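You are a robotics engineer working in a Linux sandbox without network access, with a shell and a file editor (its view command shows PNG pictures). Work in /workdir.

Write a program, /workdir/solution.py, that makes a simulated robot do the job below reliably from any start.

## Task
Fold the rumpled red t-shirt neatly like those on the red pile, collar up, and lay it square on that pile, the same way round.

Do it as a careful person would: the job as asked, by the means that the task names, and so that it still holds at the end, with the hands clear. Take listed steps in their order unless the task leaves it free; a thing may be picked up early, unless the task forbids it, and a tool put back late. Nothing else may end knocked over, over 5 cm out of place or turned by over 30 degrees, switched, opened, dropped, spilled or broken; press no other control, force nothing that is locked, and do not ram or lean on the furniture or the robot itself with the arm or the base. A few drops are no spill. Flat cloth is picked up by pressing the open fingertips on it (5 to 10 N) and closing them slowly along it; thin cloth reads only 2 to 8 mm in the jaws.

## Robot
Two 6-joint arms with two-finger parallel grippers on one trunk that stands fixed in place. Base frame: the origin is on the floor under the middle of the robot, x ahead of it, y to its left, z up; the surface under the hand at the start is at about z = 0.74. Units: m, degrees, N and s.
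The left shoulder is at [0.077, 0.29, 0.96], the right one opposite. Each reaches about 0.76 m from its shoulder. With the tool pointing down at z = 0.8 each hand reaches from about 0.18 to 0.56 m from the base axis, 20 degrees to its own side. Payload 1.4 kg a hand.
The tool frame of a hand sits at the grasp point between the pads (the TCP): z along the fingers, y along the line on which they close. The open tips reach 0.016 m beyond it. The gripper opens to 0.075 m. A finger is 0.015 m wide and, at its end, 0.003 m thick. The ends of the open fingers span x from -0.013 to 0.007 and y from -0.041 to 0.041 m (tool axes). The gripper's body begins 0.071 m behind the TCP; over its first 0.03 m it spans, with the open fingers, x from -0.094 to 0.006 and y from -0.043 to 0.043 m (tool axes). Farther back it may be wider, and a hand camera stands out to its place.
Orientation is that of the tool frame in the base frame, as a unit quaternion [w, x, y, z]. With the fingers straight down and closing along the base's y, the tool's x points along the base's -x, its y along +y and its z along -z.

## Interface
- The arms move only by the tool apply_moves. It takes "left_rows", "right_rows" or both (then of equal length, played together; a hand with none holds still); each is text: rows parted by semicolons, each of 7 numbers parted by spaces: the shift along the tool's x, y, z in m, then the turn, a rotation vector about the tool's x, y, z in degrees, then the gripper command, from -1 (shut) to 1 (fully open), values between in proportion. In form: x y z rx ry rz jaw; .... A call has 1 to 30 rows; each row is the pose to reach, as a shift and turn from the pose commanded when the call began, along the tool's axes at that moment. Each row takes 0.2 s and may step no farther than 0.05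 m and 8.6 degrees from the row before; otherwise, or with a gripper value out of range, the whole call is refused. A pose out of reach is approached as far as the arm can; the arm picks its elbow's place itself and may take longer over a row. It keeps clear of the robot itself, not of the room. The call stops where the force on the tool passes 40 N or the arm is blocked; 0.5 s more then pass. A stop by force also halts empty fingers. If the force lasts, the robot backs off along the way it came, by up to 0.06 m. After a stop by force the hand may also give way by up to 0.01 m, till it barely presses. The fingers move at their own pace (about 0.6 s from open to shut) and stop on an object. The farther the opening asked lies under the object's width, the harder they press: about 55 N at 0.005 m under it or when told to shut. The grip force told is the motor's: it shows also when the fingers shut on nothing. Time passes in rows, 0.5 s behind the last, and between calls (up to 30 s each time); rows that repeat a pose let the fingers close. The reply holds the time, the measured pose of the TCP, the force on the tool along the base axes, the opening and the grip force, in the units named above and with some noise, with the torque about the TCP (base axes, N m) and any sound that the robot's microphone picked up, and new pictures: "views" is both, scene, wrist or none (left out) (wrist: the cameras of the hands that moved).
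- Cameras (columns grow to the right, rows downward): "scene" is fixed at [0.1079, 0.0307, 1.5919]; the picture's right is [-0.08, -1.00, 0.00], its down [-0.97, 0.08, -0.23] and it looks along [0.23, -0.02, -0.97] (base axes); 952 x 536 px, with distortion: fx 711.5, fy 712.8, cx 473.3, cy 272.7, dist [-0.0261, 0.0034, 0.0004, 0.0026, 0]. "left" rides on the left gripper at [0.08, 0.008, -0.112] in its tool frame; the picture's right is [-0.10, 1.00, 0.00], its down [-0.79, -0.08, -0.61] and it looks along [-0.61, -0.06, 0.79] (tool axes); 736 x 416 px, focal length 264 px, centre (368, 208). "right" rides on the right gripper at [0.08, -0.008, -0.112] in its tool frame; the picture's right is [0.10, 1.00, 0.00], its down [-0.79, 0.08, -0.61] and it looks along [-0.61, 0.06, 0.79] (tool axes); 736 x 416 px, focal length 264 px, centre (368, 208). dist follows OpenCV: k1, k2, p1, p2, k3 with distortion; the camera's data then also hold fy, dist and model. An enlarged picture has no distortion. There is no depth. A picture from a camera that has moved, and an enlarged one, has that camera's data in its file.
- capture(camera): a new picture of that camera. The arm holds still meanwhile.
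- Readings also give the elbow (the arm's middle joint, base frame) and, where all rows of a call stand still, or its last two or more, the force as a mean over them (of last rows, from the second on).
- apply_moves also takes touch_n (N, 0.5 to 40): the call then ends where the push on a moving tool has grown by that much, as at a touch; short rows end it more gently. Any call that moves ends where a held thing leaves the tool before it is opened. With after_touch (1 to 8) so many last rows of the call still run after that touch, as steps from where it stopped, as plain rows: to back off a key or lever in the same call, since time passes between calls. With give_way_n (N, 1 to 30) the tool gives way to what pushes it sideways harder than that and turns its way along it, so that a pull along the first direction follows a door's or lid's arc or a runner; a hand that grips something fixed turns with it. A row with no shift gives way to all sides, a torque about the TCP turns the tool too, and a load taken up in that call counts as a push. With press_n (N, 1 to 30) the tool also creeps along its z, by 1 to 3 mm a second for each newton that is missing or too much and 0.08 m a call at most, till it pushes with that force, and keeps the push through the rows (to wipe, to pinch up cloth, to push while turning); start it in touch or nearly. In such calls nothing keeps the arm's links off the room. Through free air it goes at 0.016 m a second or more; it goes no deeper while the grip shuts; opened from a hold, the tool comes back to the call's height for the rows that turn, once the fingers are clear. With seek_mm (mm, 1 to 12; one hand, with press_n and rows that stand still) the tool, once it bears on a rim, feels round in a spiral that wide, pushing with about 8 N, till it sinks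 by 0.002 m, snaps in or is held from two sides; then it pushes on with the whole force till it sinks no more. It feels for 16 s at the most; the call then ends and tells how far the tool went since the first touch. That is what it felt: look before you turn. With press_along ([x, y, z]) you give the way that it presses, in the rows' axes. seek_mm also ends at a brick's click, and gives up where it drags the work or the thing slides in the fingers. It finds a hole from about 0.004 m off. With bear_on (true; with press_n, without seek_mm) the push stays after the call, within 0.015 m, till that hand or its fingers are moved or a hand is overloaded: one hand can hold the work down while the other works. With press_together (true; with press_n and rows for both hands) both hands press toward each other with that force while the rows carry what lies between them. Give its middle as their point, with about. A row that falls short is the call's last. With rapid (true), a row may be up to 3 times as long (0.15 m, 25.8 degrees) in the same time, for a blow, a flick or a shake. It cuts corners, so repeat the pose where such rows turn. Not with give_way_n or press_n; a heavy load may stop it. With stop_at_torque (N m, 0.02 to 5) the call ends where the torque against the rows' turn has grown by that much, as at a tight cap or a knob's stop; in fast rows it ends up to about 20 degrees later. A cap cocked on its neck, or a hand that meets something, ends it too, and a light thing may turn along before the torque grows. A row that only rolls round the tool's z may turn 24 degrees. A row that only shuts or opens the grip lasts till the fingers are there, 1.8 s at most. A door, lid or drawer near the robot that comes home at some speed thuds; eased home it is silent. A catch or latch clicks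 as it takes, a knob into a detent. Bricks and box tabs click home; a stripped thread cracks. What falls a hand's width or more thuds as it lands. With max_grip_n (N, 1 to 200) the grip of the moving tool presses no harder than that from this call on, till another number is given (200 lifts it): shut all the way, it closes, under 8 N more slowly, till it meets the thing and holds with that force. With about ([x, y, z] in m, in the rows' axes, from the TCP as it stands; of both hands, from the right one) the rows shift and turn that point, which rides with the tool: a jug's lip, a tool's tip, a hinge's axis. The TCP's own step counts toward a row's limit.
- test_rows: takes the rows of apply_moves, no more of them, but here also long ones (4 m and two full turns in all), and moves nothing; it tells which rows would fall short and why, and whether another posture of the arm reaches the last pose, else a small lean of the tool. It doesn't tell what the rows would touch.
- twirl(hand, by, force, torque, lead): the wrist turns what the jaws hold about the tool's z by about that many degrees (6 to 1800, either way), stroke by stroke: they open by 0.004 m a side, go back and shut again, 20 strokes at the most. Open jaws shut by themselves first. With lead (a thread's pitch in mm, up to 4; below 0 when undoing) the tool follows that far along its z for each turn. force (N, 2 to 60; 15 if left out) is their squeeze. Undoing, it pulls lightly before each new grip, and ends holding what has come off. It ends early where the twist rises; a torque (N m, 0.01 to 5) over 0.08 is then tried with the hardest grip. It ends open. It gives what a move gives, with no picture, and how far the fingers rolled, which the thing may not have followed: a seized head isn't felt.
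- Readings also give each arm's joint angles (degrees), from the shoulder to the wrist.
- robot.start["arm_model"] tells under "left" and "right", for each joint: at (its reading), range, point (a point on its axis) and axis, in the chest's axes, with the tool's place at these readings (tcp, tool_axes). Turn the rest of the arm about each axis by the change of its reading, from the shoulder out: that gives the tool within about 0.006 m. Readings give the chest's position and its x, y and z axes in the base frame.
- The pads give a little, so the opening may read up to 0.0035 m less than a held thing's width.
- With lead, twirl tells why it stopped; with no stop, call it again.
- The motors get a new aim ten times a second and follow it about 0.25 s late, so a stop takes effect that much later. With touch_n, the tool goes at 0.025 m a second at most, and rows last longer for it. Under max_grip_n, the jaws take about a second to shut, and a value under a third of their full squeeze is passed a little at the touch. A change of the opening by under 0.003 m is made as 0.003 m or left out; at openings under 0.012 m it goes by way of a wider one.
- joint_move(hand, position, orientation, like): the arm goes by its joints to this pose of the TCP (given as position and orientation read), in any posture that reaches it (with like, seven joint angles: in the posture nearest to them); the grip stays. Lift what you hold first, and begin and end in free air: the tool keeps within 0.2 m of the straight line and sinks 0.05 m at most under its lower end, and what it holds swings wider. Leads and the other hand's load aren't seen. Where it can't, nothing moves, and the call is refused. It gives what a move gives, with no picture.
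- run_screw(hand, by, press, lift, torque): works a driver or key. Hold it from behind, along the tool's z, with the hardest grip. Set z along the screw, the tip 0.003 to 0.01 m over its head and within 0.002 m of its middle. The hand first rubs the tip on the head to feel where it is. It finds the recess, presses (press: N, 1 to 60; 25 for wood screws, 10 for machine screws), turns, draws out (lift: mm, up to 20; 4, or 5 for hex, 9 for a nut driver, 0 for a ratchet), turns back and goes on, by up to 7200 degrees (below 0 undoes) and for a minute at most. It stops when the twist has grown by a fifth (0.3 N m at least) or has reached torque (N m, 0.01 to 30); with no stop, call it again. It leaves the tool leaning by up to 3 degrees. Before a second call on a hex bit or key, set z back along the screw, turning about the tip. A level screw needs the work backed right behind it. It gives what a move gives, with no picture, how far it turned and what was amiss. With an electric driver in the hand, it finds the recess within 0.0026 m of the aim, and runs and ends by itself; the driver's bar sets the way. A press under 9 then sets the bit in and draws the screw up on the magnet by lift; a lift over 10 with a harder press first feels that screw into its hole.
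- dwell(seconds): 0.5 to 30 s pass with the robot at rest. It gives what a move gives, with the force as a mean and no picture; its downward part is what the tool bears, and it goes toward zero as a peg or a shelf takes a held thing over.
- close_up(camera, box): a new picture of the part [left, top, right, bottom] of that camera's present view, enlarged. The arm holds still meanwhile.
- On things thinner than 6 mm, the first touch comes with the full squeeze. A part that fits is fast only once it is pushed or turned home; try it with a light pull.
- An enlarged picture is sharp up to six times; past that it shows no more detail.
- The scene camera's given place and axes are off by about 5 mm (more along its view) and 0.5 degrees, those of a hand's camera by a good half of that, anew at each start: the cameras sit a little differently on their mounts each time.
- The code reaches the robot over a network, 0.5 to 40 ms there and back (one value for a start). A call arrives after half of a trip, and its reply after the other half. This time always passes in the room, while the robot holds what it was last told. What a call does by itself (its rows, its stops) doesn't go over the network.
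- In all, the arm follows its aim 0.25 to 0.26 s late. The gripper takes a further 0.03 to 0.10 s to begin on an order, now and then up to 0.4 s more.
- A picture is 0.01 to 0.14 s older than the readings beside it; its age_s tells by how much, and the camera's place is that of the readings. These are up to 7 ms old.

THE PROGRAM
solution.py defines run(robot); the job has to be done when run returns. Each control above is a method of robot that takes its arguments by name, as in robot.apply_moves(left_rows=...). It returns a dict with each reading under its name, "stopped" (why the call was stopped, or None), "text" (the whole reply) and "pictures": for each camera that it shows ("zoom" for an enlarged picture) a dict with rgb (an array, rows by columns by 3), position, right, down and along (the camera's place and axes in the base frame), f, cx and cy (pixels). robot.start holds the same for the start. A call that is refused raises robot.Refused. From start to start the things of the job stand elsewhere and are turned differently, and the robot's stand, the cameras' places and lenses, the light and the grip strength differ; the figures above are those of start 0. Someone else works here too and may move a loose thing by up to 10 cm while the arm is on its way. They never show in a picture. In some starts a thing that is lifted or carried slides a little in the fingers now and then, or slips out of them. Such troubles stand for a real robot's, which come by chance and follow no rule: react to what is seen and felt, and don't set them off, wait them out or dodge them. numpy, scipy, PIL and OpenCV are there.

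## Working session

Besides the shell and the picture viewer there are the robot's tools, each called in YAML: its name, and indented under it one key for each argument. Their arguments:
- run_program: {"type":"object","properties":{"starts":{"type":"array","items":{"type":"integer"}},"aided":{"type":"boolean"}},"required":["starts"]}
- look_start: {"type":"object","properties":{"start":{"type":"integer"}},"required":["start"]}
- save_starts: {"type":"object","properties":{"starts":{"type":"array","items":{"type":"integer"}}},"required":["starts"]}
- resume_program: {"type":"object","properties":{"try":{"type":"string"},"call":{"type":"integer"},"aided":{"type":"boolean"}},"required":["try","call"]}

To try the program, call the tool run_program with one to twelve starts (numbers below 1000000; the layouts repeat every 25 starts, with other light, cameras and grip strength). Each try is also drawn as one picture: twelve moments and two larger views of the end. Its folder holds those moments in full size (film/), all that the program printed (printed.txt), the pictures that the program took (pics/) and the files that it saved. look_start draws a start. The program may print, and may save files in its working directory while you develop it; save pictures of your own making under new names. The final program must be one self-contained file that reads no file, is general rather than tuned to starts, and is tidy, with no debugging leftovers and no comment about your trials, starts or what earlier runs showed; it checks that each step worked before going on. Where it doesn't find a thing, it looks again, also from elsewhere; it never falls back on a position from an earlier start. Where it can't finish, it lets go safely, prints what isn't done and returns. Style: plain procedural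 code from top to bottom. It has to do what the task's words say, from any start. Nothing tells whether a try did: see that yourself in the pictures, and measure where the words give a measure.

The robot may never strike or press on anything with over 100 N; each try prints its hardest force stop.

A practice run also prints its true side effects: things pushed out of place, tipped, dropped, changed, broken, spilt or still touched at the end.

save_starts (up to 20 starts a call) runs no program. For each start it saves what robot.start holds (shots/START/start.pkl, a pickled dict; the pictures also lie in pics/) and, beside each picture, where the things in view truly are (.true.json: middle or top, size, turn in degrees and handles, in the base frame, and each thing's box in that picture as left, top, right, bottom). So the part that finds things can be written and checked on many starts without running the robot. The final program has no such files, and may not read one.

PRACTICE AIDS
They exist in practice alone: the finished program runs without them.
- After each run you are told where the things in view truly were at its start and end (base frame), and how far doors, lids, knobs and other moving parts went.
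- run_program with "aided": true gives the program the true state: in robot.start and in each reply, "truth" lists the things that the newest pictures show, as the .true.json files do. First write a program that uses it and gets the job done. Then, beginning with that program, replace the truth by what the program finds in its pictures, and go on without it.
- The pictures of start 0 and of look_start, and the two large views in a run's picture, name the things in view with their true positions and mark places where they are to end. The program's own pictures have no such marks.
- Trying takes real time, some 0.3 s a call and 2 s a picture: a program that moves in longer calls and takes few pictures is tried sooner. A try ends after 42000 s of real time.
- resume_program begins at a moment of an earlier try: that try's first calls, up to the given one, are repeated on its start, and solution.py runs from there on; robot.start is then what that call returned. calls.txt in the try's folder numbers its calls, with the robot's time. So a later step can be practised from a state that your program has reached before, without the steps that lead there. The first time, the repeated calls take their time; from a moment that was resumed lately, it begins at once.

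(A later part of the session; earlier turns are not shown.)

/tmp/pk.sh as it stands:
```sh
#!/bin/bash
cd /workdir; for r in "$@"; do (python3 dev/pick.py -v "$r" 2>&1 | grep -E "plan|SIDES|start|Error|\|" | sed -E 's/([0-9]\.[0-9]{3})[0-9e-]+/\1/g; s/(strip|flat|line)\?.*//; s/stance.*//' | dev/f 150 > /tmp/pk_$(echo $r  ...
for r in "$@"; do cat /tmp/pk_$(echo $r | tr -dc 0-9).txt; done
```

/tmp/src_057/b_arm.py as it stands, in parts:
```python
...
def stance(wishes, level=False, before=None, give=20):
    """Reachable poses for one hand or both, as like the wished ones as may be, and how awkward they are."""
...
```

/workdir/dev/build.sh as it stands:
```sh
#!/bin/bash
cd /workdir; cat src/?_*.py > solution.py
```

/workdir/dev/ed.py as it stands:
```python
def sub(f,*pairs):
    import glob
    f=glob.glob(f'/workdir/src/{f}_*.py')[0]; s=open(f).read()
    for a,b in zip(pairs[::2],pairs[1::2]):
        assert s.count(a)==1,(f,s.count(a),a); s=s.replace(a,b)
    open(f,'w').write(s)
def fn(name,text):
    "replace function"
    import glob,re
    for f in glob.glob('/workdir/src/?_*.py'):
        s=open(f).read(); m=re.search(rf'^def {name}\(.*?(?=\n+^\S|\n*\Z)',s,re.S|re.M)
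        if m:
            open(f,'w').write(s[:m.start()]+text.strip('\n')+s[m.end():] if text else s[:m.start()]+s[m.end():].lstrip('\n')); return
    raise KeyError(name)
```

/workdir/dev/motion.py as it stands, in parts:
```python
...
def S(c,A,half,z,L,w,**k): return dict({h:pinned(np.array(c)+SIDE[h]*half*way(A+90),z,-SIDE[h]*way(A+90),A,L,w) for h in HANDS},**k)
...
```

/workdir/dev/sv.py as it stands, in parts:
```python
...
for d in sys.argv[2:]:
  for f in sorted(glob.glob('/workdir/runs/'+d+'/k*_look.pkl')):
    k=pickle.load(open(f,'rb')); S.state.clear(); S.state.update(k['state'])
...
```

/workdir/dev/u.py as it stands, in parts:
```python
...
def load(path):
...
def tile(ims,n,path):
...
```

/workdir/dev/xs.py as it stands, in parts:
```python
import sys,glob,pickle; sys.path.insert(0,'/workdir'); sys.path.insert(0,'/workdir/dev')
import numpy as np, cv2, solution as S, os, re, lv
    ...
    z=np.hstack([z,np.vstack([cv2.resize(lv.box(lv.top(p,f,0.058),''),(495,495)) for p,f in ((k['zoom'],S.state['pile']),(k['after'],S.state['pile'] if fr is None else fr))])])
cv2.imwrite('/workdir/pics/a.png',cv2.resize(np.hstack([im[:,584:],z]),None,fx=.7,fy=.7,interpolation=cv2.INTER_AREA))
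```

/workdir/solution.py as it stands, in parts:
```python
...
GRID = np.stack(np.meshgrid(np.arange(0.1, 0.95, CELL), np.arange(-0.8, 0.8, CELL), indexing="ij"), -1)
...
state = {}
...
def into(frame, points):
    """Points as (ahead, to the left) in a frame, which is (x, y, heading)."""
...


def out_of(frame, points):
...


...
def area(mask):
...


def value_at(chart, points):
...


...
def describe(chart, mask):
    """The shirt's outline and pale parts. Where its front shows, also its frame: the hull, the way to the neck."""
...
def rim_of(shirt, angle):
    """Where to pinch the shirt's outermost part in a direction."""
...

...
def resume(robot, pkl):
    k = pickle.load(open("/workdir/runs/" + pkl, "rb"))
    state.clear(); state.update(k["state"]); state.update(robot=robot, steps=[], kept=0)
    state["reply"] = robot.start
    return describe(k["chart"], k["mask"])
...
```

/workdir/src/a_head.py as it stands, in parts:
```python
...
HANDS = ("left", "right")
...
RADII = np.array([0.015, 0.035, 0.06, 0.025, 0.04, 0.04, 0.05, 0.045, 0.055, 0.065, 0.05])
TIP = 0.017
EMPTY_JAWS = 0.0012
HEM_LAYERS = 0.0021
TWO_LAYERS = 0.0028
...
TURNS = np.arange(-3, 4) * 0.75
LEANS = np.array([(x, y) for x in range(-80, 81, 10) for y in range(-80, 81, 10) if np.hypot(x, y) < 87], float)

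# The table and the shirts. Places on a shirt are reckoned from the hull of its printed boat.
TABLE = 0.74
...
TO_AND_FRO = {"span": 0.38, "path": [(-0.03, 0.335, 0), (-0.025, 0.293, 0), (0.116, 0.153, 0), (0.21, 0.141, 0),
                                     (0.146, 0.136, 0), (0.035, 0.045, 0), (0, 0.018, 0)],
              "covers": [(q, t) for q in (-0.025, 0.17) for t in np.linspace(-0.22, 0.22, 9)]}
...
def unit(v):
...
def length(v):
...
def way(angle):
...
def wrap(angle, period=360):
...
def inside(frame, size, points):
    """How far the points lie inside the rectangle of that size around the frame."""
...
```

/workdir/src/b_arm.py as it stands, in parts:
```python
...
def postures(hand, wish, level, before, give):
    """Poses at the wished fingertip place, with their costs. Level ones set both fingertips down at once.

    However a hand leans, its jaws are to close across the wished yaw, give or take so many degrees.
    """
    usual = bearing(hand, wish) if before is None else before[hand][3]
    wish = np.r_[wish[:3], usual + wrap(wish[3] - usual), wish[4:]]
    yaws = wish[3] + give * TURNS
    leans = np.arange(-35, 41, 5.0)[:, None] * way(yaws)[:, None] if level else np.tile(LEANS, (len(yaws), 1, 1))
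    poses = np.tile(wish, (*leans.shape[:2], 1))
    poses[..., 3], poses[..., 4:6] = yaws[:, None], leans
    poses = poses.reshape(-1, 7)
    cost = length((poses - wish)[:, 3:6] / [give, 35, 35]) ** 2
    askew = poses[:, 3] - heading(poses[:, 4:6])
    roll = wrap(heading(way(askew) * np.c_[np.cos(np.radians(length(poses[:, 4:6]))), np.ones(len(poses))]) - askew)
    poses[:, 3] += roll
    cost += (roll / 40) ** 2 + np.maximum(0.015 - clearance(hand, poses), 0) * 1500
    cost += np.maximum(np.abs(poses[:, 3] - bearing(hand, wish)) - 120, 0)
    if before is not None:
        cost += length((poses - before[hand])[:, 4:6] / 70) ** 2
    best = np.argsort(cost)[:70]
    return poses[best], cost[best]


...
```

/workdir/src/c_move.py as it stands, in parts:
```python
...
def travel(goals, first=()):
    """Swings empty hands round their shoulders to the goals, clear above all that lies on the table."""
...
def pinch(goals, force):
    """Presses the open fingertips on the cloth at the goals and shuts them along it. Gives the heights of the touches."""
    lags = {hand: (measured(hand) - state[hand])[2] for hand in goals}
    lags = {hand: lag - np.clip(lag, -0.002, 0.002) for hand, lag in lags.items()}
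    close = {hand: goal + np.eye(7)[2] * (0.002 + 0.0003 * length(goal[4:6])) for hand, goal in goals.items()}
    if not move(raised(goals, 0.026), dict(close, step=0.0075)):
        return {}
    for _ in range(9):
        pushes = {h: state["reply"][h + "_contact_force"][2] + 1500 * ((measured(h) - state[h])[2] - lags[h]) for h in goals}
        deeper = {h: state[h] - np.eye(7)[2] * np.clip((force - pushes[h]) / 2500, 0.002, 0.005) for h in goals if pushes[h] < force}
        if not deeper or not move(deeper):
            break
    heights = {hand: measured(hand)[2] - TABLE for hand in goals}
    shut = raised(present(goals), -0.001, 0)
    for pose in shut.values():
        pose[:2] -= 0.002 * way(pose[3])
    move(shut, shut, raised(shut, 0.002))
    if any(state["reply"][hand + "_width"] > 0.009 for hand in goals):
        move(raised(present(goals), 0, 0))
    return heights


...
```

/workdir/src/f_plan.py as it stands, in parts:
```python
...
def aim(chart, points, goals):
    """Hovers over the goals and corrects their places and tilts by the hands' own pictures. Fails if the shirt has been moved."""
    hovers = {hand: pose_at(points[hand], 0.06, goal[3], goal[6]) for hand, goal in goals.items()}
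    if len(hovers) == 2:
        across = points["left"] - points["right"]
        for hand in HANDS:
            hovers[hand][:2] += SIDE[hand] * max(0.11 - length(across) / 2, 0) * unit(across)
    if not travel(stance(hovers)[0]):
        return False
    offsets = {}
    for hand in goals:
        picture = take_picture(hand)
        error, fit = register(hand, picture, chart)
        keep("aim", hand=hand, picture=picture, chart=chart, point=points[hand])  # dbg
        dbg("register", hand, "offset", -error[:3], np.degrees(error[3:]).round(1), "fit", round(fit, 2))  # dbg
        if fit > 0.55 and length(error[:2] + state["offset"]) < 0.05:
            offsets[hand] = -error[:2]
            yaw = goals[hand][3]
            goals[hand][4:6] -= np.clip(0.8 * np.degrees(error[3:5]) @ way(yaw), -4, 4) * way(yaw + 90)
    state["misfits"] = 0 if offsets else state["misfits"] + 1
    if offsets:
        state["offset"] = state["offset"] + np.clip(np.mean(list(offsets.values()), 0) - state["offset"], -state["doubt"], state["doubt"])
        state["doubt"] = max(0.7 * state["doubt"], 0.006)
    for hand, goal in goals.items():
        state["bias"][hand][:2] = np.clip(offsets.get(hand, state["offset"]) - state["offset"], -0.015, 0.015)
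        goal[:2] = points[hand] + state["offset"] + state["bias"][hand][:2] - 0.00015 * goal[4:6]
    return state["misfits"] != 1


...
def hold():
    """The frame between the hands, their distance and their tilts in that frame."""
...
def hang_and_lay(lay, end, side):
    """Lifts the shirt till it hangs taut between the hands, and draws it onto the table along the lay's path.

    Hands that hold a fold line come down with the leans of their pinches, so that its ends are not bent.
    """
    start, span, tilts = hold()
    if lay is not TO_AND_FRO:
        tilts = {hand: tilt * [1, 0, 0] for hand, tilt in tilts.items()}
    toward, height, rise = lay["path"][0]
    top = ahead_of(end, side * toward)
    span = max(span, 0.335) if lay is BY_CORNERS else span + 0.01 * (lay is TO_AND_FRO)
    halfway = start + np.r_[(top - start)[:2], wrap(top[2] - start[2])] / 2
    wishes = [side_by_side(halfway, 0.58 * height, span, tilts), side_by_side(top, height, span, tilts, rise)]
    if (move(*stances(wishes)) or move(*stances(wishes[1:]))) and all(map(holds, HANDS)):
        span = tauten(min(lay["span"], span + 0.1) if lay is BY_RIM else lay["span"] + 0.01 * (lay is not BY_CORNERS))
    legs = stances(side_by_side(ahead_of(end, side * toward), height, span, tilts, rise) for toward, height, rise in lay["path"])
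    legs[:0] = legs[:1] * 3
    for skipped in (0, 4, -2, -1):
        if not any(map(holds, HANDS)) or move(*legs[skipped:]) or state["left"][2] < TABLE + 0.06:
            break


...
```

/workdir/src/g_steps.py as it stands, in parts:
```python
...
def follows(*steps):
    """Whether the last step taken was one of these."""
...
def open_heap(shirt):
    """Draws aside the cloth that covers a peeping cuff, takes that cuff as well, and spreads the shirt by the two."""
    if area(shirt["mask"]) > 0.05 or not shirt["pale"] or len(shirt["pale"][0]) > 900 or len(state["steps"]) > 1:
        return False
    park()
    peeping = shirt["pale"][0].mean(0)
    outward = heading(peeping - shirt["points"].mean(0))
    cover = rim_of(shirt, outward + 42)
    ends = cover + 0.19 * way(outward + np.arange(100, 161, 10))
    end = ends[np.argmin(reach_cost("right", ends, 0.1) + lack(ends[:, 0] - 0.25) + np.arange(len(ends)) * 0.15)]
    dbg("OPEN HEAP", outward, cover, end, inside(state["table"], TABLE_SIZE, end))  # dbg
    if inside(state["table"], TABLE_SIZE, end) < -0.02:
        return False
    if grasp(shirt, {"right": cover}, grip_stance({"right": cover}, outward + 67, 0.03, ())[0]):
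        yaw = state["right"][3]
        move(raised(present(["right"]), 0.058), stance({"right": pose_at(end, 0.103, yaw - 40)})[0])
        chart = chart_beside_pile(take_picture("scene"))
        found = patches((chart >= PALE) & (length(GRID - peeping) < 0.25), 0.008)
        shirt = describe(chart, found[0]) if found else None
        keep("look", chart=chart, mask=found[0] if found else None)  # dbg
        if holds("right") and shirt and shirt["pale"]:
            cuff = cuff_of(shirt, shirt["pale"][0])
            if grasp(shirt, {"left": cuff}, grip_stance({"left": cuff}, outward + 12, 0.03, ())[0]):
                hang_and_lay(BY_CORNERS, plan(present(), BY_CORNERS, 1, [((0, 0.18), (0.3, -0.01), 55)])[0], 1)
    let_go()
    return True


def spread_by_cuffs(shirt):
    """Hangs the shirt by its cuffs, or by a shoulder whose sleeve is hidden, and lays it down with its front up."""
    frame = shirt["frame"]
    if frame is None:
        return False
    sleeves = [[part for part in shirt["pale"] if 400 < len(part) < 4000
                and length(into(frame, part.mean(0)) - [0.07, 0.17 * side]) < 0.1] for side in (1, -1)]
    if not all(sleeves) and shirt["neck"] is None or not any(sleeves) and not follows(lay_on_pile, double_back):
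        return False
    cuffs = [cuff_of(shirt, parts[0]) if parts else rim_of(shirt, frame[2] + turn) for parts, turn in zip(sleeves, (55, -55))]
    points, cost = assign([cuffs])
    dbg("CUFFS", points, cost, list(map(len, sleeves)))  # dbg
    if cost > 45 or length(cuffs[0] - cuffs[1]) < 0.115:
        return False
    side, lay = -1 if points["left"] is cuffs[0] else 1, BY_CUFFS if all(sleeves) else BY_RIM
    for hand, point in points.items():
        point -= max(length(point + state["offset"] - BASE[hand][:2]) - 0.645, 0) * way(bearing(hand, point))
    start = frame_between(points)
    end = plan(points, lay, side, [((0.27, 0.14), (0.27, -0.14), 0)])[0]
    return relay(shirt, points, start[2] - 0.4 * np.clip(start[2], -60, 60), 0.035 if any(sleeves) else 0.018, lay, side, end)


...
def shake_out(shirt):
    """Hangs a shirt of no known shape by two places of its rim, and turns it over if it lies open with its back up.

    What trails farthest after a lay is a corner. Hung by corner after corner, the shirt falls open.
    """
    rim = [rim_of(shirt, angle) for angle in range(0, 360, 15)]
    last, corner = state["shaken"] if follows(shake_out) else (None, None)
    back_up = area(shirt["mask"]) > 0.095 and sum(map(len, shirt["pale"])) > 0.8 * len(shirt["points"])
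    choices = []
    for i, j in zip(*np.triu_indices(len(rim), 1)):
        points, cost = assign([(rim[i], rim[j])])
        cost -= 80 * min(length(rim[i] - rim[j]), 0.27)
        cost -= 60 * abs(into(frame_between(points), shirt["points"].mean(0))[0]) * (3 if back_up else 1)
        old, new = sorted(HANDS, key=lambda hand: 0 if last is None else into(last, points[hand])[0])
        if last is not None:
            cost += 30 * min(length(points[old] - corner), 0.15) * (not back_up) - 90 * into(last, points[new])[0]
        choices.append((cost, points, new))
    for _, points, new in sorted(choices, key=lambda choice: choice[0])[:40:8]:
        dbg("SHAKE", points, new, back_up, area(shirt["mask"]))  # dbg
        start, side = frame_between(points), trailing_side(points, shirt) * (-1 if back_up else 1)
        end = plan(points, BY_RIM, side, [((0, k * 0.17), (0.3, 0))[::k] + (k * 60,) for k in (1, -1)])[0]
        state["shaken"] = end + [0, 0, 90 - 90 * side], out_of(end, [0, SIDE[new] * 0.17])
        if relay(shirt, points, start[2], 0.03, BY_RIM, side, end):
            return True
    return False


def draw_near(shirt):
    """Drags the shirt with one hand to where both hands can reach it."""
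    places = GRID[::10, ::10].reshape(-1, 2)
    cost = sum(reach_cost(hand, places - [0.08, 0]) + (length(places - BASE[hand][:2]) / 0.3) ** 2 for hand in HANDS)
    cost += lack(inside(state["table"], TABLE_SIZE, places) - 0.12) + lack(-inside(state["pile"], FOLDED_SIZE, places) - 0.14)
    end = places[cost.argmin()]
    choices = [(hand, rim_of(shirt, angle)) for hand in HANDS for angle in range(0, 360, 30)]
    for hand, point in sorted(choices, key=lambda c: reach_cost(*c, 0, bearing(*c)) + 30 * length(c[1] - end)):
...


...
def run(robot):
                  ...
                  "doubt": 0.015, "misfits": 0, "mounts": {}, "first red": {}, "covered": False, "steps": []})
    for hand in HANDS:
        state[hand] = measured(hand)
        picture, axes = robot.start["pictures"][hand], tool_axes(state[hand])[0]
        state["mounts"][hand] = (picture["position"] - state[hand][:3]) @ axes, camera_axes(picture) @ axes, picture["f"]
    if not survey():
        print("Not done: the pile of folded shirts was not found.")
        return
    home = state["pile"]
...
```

```bash
cd /workdir; cat > /tmp/pkt.py <<'E'
import sys,glob,pickle,re; sys.path.insert(0,'/workdir'); sys.path.insert(0,'/workdir/dev')
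import numpy as np, cv2, solution as S, u
from solution import *
S.dbg=lambda *a:0
T=[]
col=np.array([[0,0,0],[200,200,200],[255,0,0],[170,170,255],[40,40,200]],np.uint8)
for d in sorted(glob.glob('runs/058_*')+glob.glob('runs/050_*')+glob.glob('runs/049_*')):
    fs=sorted(glob.glob(d+'/k*_look.pkl'))
    for f,g in zip(fs,fs[1:]):
        k=pickle.load(open(f,'rb')); state.clear(); state.update(k['state'])
        if k['mask'] is None: continue
        sh=describe(k['chart'],k['mask'])
        if sh['neck'] is None or into(sh['frame'],sh['points'])[:,0].min()<-0.12 or area(sh['mask'])>0.075 or int(re.search(r'/k(\d+)',f).group(1))<12: continue
        fr=sh['frame']; G=np.stack(np.meshgrid(0.27-np.arange(200)*.002,0.17-np.arange(170)*.002,indexing='ij'),-1)
        im=col[value_at(k['chart'],out_of(fr,G))].copy()
        def dot(p,c): q=into(fr,p); cv2.circle(im,(int((0.17-q[1])/.002),int((0.27-q[0])/.002)),3,c,-1)
        at=into(np.r_[sh['neck'],fr[2]],sh['points']); chest={'points':sh['points'][(at[:,0]<0.015)&(np.abs(at[:,1])<0.08)]}
        for t in (55,-55): dot(rim_of(sh,fr[2]+t),(0,255,255)); dot(rim_of(chest,fr[2]+t),(0,255,0))
        cv2.putText(im,f[-17:-9]+' %.3f'%area(sh['mask']),(2,12),0,.4,(0,120,0),1)
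        k2=pickle.load(open(g,'rb')); c=GRID[k2['mask']].mean(0); G=np.stack(np.meshgrid(0.3-np.arange(200)*.003,0.3-np.arange(200)*.003,indexing='ij'),-1)
        T.append(np.hstack([im,col[value_at(k2['chart'],c+G)]]))
u.tile(T,4,'/workdir/pics/a.png')
E
python3 /tmp/pkt.py
```

```text
(no output)
```

View /workdir/pics/a.png

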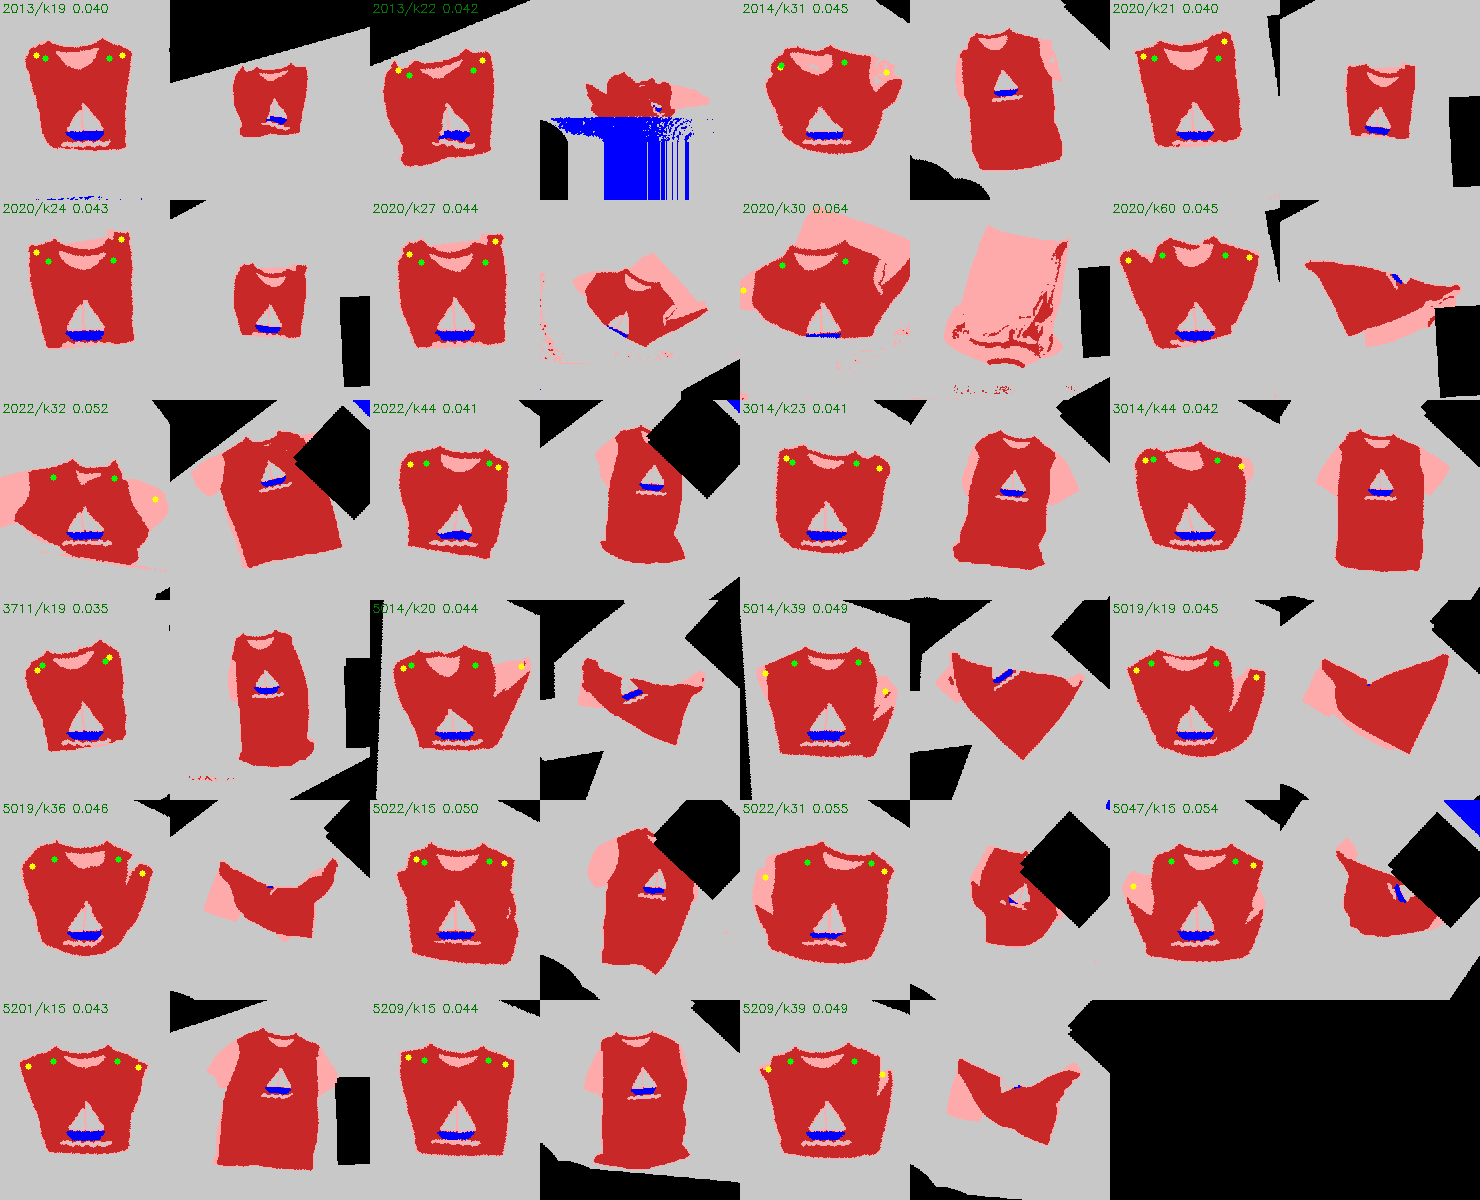

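```bash
cd /workdir; cp -r src /tmp/src_058; python3 - <<'E'
import sys; sys.path.insert(0,'dev')
from ed import *
sub('b','''    leans = np.arange(-35, 41, 5.0)[:, None] * way(yaws)[:, None] if level else np.tile(LEANS, (len(yaws), 1, 1))
''','''    leans = np.tile(LEANS, (len(yaws), 1, 1))
    if level:
        leans = np.array([out_of([0, 0, yaw], LEVEL_LEANS * [1, 0.11 / wish[6]]) for yaw in yaws])
''','''    cost = length((poses - wish)[:, 3:6] / [give, 35, 35]) ** 2
''','''    cost = length((poses - wish)[:, 3:6] / [give, 35, 35]) ** 2
    if level:
        cost += 1.5 * np.tile(np.abs(LEVEL_LEANS[:, 1]), len(yaws))
''','Level ones set both fingertips down at once.','Level ones set both fingertips down within 2 mm.')
sub('a','''if np.hypot(x, y) < 87], float)
''','''if np.hypot(x, y) < 87], float)
LEVEL_LEANS = np.array([(along, across) for along in range(-35, 41, 5) for across in (-1, 0, 1)], float)
''')
sub('c','if not travel(stance(hovers)[0]):','XX') if 0 else 0
sub('f','''    if not travel(stance(hovers)[0]):
''','''    hovers = stance(hovers)[0]
    if not (travel(hovers) or travel(hovers)):
''','''    """Lifts the shirt till it hangs taut between the hands, and draws it onto the table along the lay's path.

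    Hands that hold a fold line come down with the leans of their pinches, so that its ends are not bent.
    """
    start, span, tilts = hold()
    if lay is not TO_AND_FRO:
        tilts = {hand: tilt * [1, 0, 0] for hand, tilt in tilts.items()}
''','''    """Lifts the shirt till it hangs taut between the hands, and draws it onto the table along the lay's path.

    The hands come down upright. If they hold a fold line, they turn their jaws square to it, so that its ends are not bent.
    """
    start, span, pinched = hold()
    tilts = {hand: (tilt[0] - wrap(tilt[0] - 90, 180) * (lay is TO_AND_FRO), 0, 0) for hand, tilt in pinched.items()}
''','''    legs[:0] = legs[:1] * 3
''','''    for hand in HANDS:
        # A leaning finger has felt the table with its edge, and so too high.
        excess = FINGER_EDGE * max(length(pinched[hand][1:]) - length(legs[-1][hand][4:6]), 0)
        for leg in legs:
            leg[hand][2] -= min(excess, max(state["bias"][hand][2], 0) + 0.004)
    legs[:0] = legs[:1] * 3
''')
sub('a','TIP = 0.017\n','TIP = 0.017\nFINGER_EDGE = 0.0003\n')
sub('c','(0.002 + 0.0003 * length(goal[4:6]))','(0.002 + FINGER_EDGE * length(goal[4:6]))')
fn('rim_of','''
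def rim_of(cloth, angle):
    """Where to pinch the outermost part, in a direction, of the cloth at these places."""
    corner = cloth[np.argmax(cloth @ way(angle))]
    return corner + 0.021 * unit(cloth[length(cloth - corner) < 0.05].mean(0) - corner)
''')
sub('g','rim_of(shirt, outward + 42)','rim_of(shirt["points"], outward + 42)','[rim_of(shirt, angle) for angle in range(0, 360, 15)]','[rim_of(shirt["points"], angle) for angle in range(0, 360, 15)]',
'(hand, rim_of(shirt, angle))','(hand, rim_of(shirt["points"], angle))',
'''    frame = shirt["frame"]
    if frame is None:
        return False
    sleeves''','''    frame, cloth = shirt["frame"], shirt["points"]
    if frame is None:
        return False
    sleeves''','''    if not all(sleeves) and shirt["neck"] is None or not any(sleeves) and not follows(lay_on_pile, double_back):
        return False
''','''    if shirt["neck"] is not None and follows(lay_on_pile, double_back):
        # What peeps out beside a folded shirt's chest belongs to its hem.
        sleeves, cloth = [[], []], cloth[inside(np.r_[shirt["neck"], frame[2]], np.array([0.04, 0.184]), cloth) > 0]
    elif not (all(sleeves) or any(sleeves) and shirt["neck"] is not None):
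        return False
''','rim_of(shirt, frame[2] + turn)','rim_of(cloth, frame[2] + turn)')
E
dev/build.sh; python3 dev/dry.py -v '058_start5019/k11' | dev/f 200 | head -30; for g in 058_start5019/k28 058_start5019/k48 058_start5014/k11 058_start5022/k11 058_start5047/k11 058_start5209/k11 058_start5209/k24 058_start5201/k11 050_start3020/k11; do python3 dev/dry.py -v $g | grep -m1 -B3 stance | grep -v plan | dev/f 200; done
```

```text
058_start5019/k11_look.pkl
 plan [.415 .205 -97.976] -> [.465 .14 -75] side -1 cost 24.6
 stance {'left': ([-10 25 -4]) 'right': ([-39 -17 18])} [(7 5) (9 6) (180 80) (84 78)]
 {'l': .025 'r': .006} gap .005 l [.601 .194 .8] [-5 30 -20] r [.225 .254 .8] [-37 . 20]
 row 16 of 18 balls 10 3 l [.601 .194 .84] [-5 30 -20] r [.225 .254 .84] [-37 . 20] [.174 .289 1.052] [.161 .254 .982]
 {'l': .043 'r': .013} gap .02 l [.601 .194 .79] [-10 25 -4] r [.223 .246 .79] [-39 -17 18]
 {'l': .035 'r': .015} gap .035 l [.601 .194 .74] [-10 25 -4] r [.223 .246 .74] [-39 -17 18]
 {'l': .046 'r': .015} gap .035 l [.601 .194 .765] [-10 25 -4] r [.223 .246 .765] [-39 -17 18]
 {'l': .017 'r': .018} gap .032 l [.658 .177 1.075] [32 50 -30] r [.281 .076 1.075] [13 . 30]
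 {'l': .02 'r': .021} gap .038 l [.643 .204 .758] [17 30 .] r [.281 .107 .754] [15 . .]
 {'l': .024 'r': .018} gap .036 l [.2 .56 .96] [17 . .] r [.14 -.58 .96] [-4 . .]
 fold [.446 .21 15] overhang .028
 stance {'left': ([-75 8 -29]) 'right': ([92 . 40])} [(26 7) (47 26) (14 7) (34 26)]
 stance {'left': ([-75 8 -29]) 'right': ([92 . 40])} [(31 10) (51 29) (16 10) (35 29)]
 stance {'left': ([-75 9 -34]) 'right': ([92 . 40])} [(39 13) (59 31) (20 13) (39 31)]
 stance {'left': ([-75 10 -39]) 'right': ([92 . 40])} [(46 17) (63 33) (23 17) (40 33)]
 insets [-46 -54 -60 -67]
 {'left': ([-75 10 -39]) 'right': ([92 . 40])}
 {'l': .024 'r': .025} gap .044 l [.415 .332 .8] [-75 . .] r [.472 .119 .8] [96 20 20]
 {'l': .077 'r': .005} gap .022 l [.433 .262 .79] [-75 10 -39] r [.453 .189 .79] [92 . 40]
 {'l': .03 'r': .007} gap .022 l [.433 .262 .74] [-75 10 -39] r [.453 .189 .74] [92 . 40]
 {'l': .055 'r': .007} gap .022 l [.433 .262 .765] [-75 10 -39] r [.453 .189 .765] [92 . 40]
 {'l': .025 'r': .014} gap .023 l [.682 .121 1.015] [-53 50 -30] r [.741 .066 1.015] [134 60 60]
 {'l': .025 'r': .014} gap .018 l [.569 . .794] [-53 50 -30] r [.629 -.055 .794] [132 10 40]
 {'l': .025 'r': .006} gap .02 l [.2 .56 .96] [-8 . .] r [.14 -.58 .96] [-4 . .]
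058_start5019/k28_look.pkl
 stance {'left': ([-3 15 -1]) 'right': ([-32 -24 19])} [(9 7) (12 8) (62 57) (70 63)]
058_start5014/k11_look.pkl
 stance {'left': ([-4 15 -1]) 'right': ([-33 -23 19])} [(7 5) (9 6) (68 63) (69 63)]
058_start5022/k11_look.pkl
 stance {'left': ([-8 15 -2]) 'right': ([-37 -26 24])} [(14 12) (34 31) (85 80) (218 118)]
058_start5047/k11_look.pkl
 stance {'left': ([-9 15 -2]) 'right': ([-38 -25 24])} [(13 11) (29 26) (180 80) (194 94)]
058_start5209/k11_look.pkl
 stance {'left': ([-8 25 -3]) 'right': ([-38 -16 12])} [(5 3) (8 4) (68 63) (71 64)]
058_start5209/k24_look.pkl
 stance {'left': ([-9 20 -3]) 'right': ([-39 -15 13])} [(5 3) (20 17) (64 59) (184 84)]
 stance {'left': ([-16 34 -10]) 'right': ([-16 -10 3])} [(6 2) (11 2) (59 54) (180 80)]
 stance {'left': ([-8 35 -5]) 'right': ([7 -10 -1])} [(3 2) (7 4) (65 61) (60 54)]
```

```bash
cd /workdir; /tmp/pk.sh 2>&1 | tail -15
```

```text
(no output)
```

```bash
cd /workdir; cat /tmp/pk.sh; cat dev/pick.py; python3 dev/pick.py '058_start5019/k*' '058_start5022/k*' | dev/f 200
```

```text
#!/bin/bash
cd /workdir; for r in "$@"; do (python3 dev/pick.py -v "$r" 2>&1 | grep -E "plan|SIDES|start|Error|\|" | sed -E 's/([0-9]\.[0-9]{3})[0-9e-]+/\1/g; s/(strip|flat|line)\?.*//; s/stance.*//' | dev/f 150 > /tmp/pk_$(echo $r | tr -dc 0-9).txt) & done; wait
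for r in "$@"; do cat /tmp/pk_$(echo $r | tr -dc 0-9).txt; done
import glob,pickle,sys,numpy as np,os,time
sys.path.insert(0,'/workdir'); import solution as S
verbose='-v' in sys.argv
S.dbg=(lambda *a: print('     ',*a)) if verbose else (lambda *a: None)
S.keep=lambda *a,**k: None; S.V=lambda n:0
class Stop(Exception): pass
def stop(*a,**k): raise Stop
S.grasp=stop; S.travel=stop; S.park=lambda *a: None; S.zoom=stop
names={'HEM':S.smooth_by_hem}
for pat in [a for a in sys.argv[1:] if a!='-v']:
  last=None
  for f in sorted(glob.glob('/workdir/runs/'+pat+'_look.pkl')):
    k=pickle.load(open(f,'rb'))
    if os.path.dirname(f)!=last: steps=[]; last=os.path.dirname(f); print(); print(last.split('/')[-1],end=': ')
    if k['mask'] is None or k['state']['right'][6]==0 and 'k03' in f: continue
    old=S.state.get('shaken'); S.state.clear(); S.state['shaken']=old; S.state.update(k['state']); S.state['steps']=steps
    S.state.setdefault('bias',{h:np.zeros(3) for h in S.HANDS})
    shirt=S.describe(k['chart'],k['mask']); t=time.time()
    taken=None
    for step in (S.lay_on_pile,S.fold_sides,S.smooth_by_hem,S.spread_by_cuffs,S.double_back,S.open_heap,S.shake_out,S.draw_near):
        try:
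            if step(shirt): taken=step; break
        except Stop: taken=step; break
    steps.append(taken)
    print(os.path.basename(f)[1:3],taken and taken.__name__[:6],f'{time.time()-t:.0f}s',end=' | ',flush=True)

058_start5019: 01 open_h 0s | 05 spread 0s | 08 smooth 0s | 11 fold_s 0s | 14 lay_on 1s | 19 spread 0s | 22 shake_ 0s | 25 smooth 0s | 28 fold_s 0s | 31 lay_on 1s | 36 spread 0s | 39 shake_ 1s | 42 sm
058_start5022: 01 open_h 0s | 05 spread 0s | 08 smooth 0s | 11 fold_s 0s | 14 double 0s | 15 spread 0s | 18 spread 0s | 21 shake_ 1s | 24 smooth 0s | 27 fold_s 0s | 30 double 0s | 31 spread 0s | 34 sh
```

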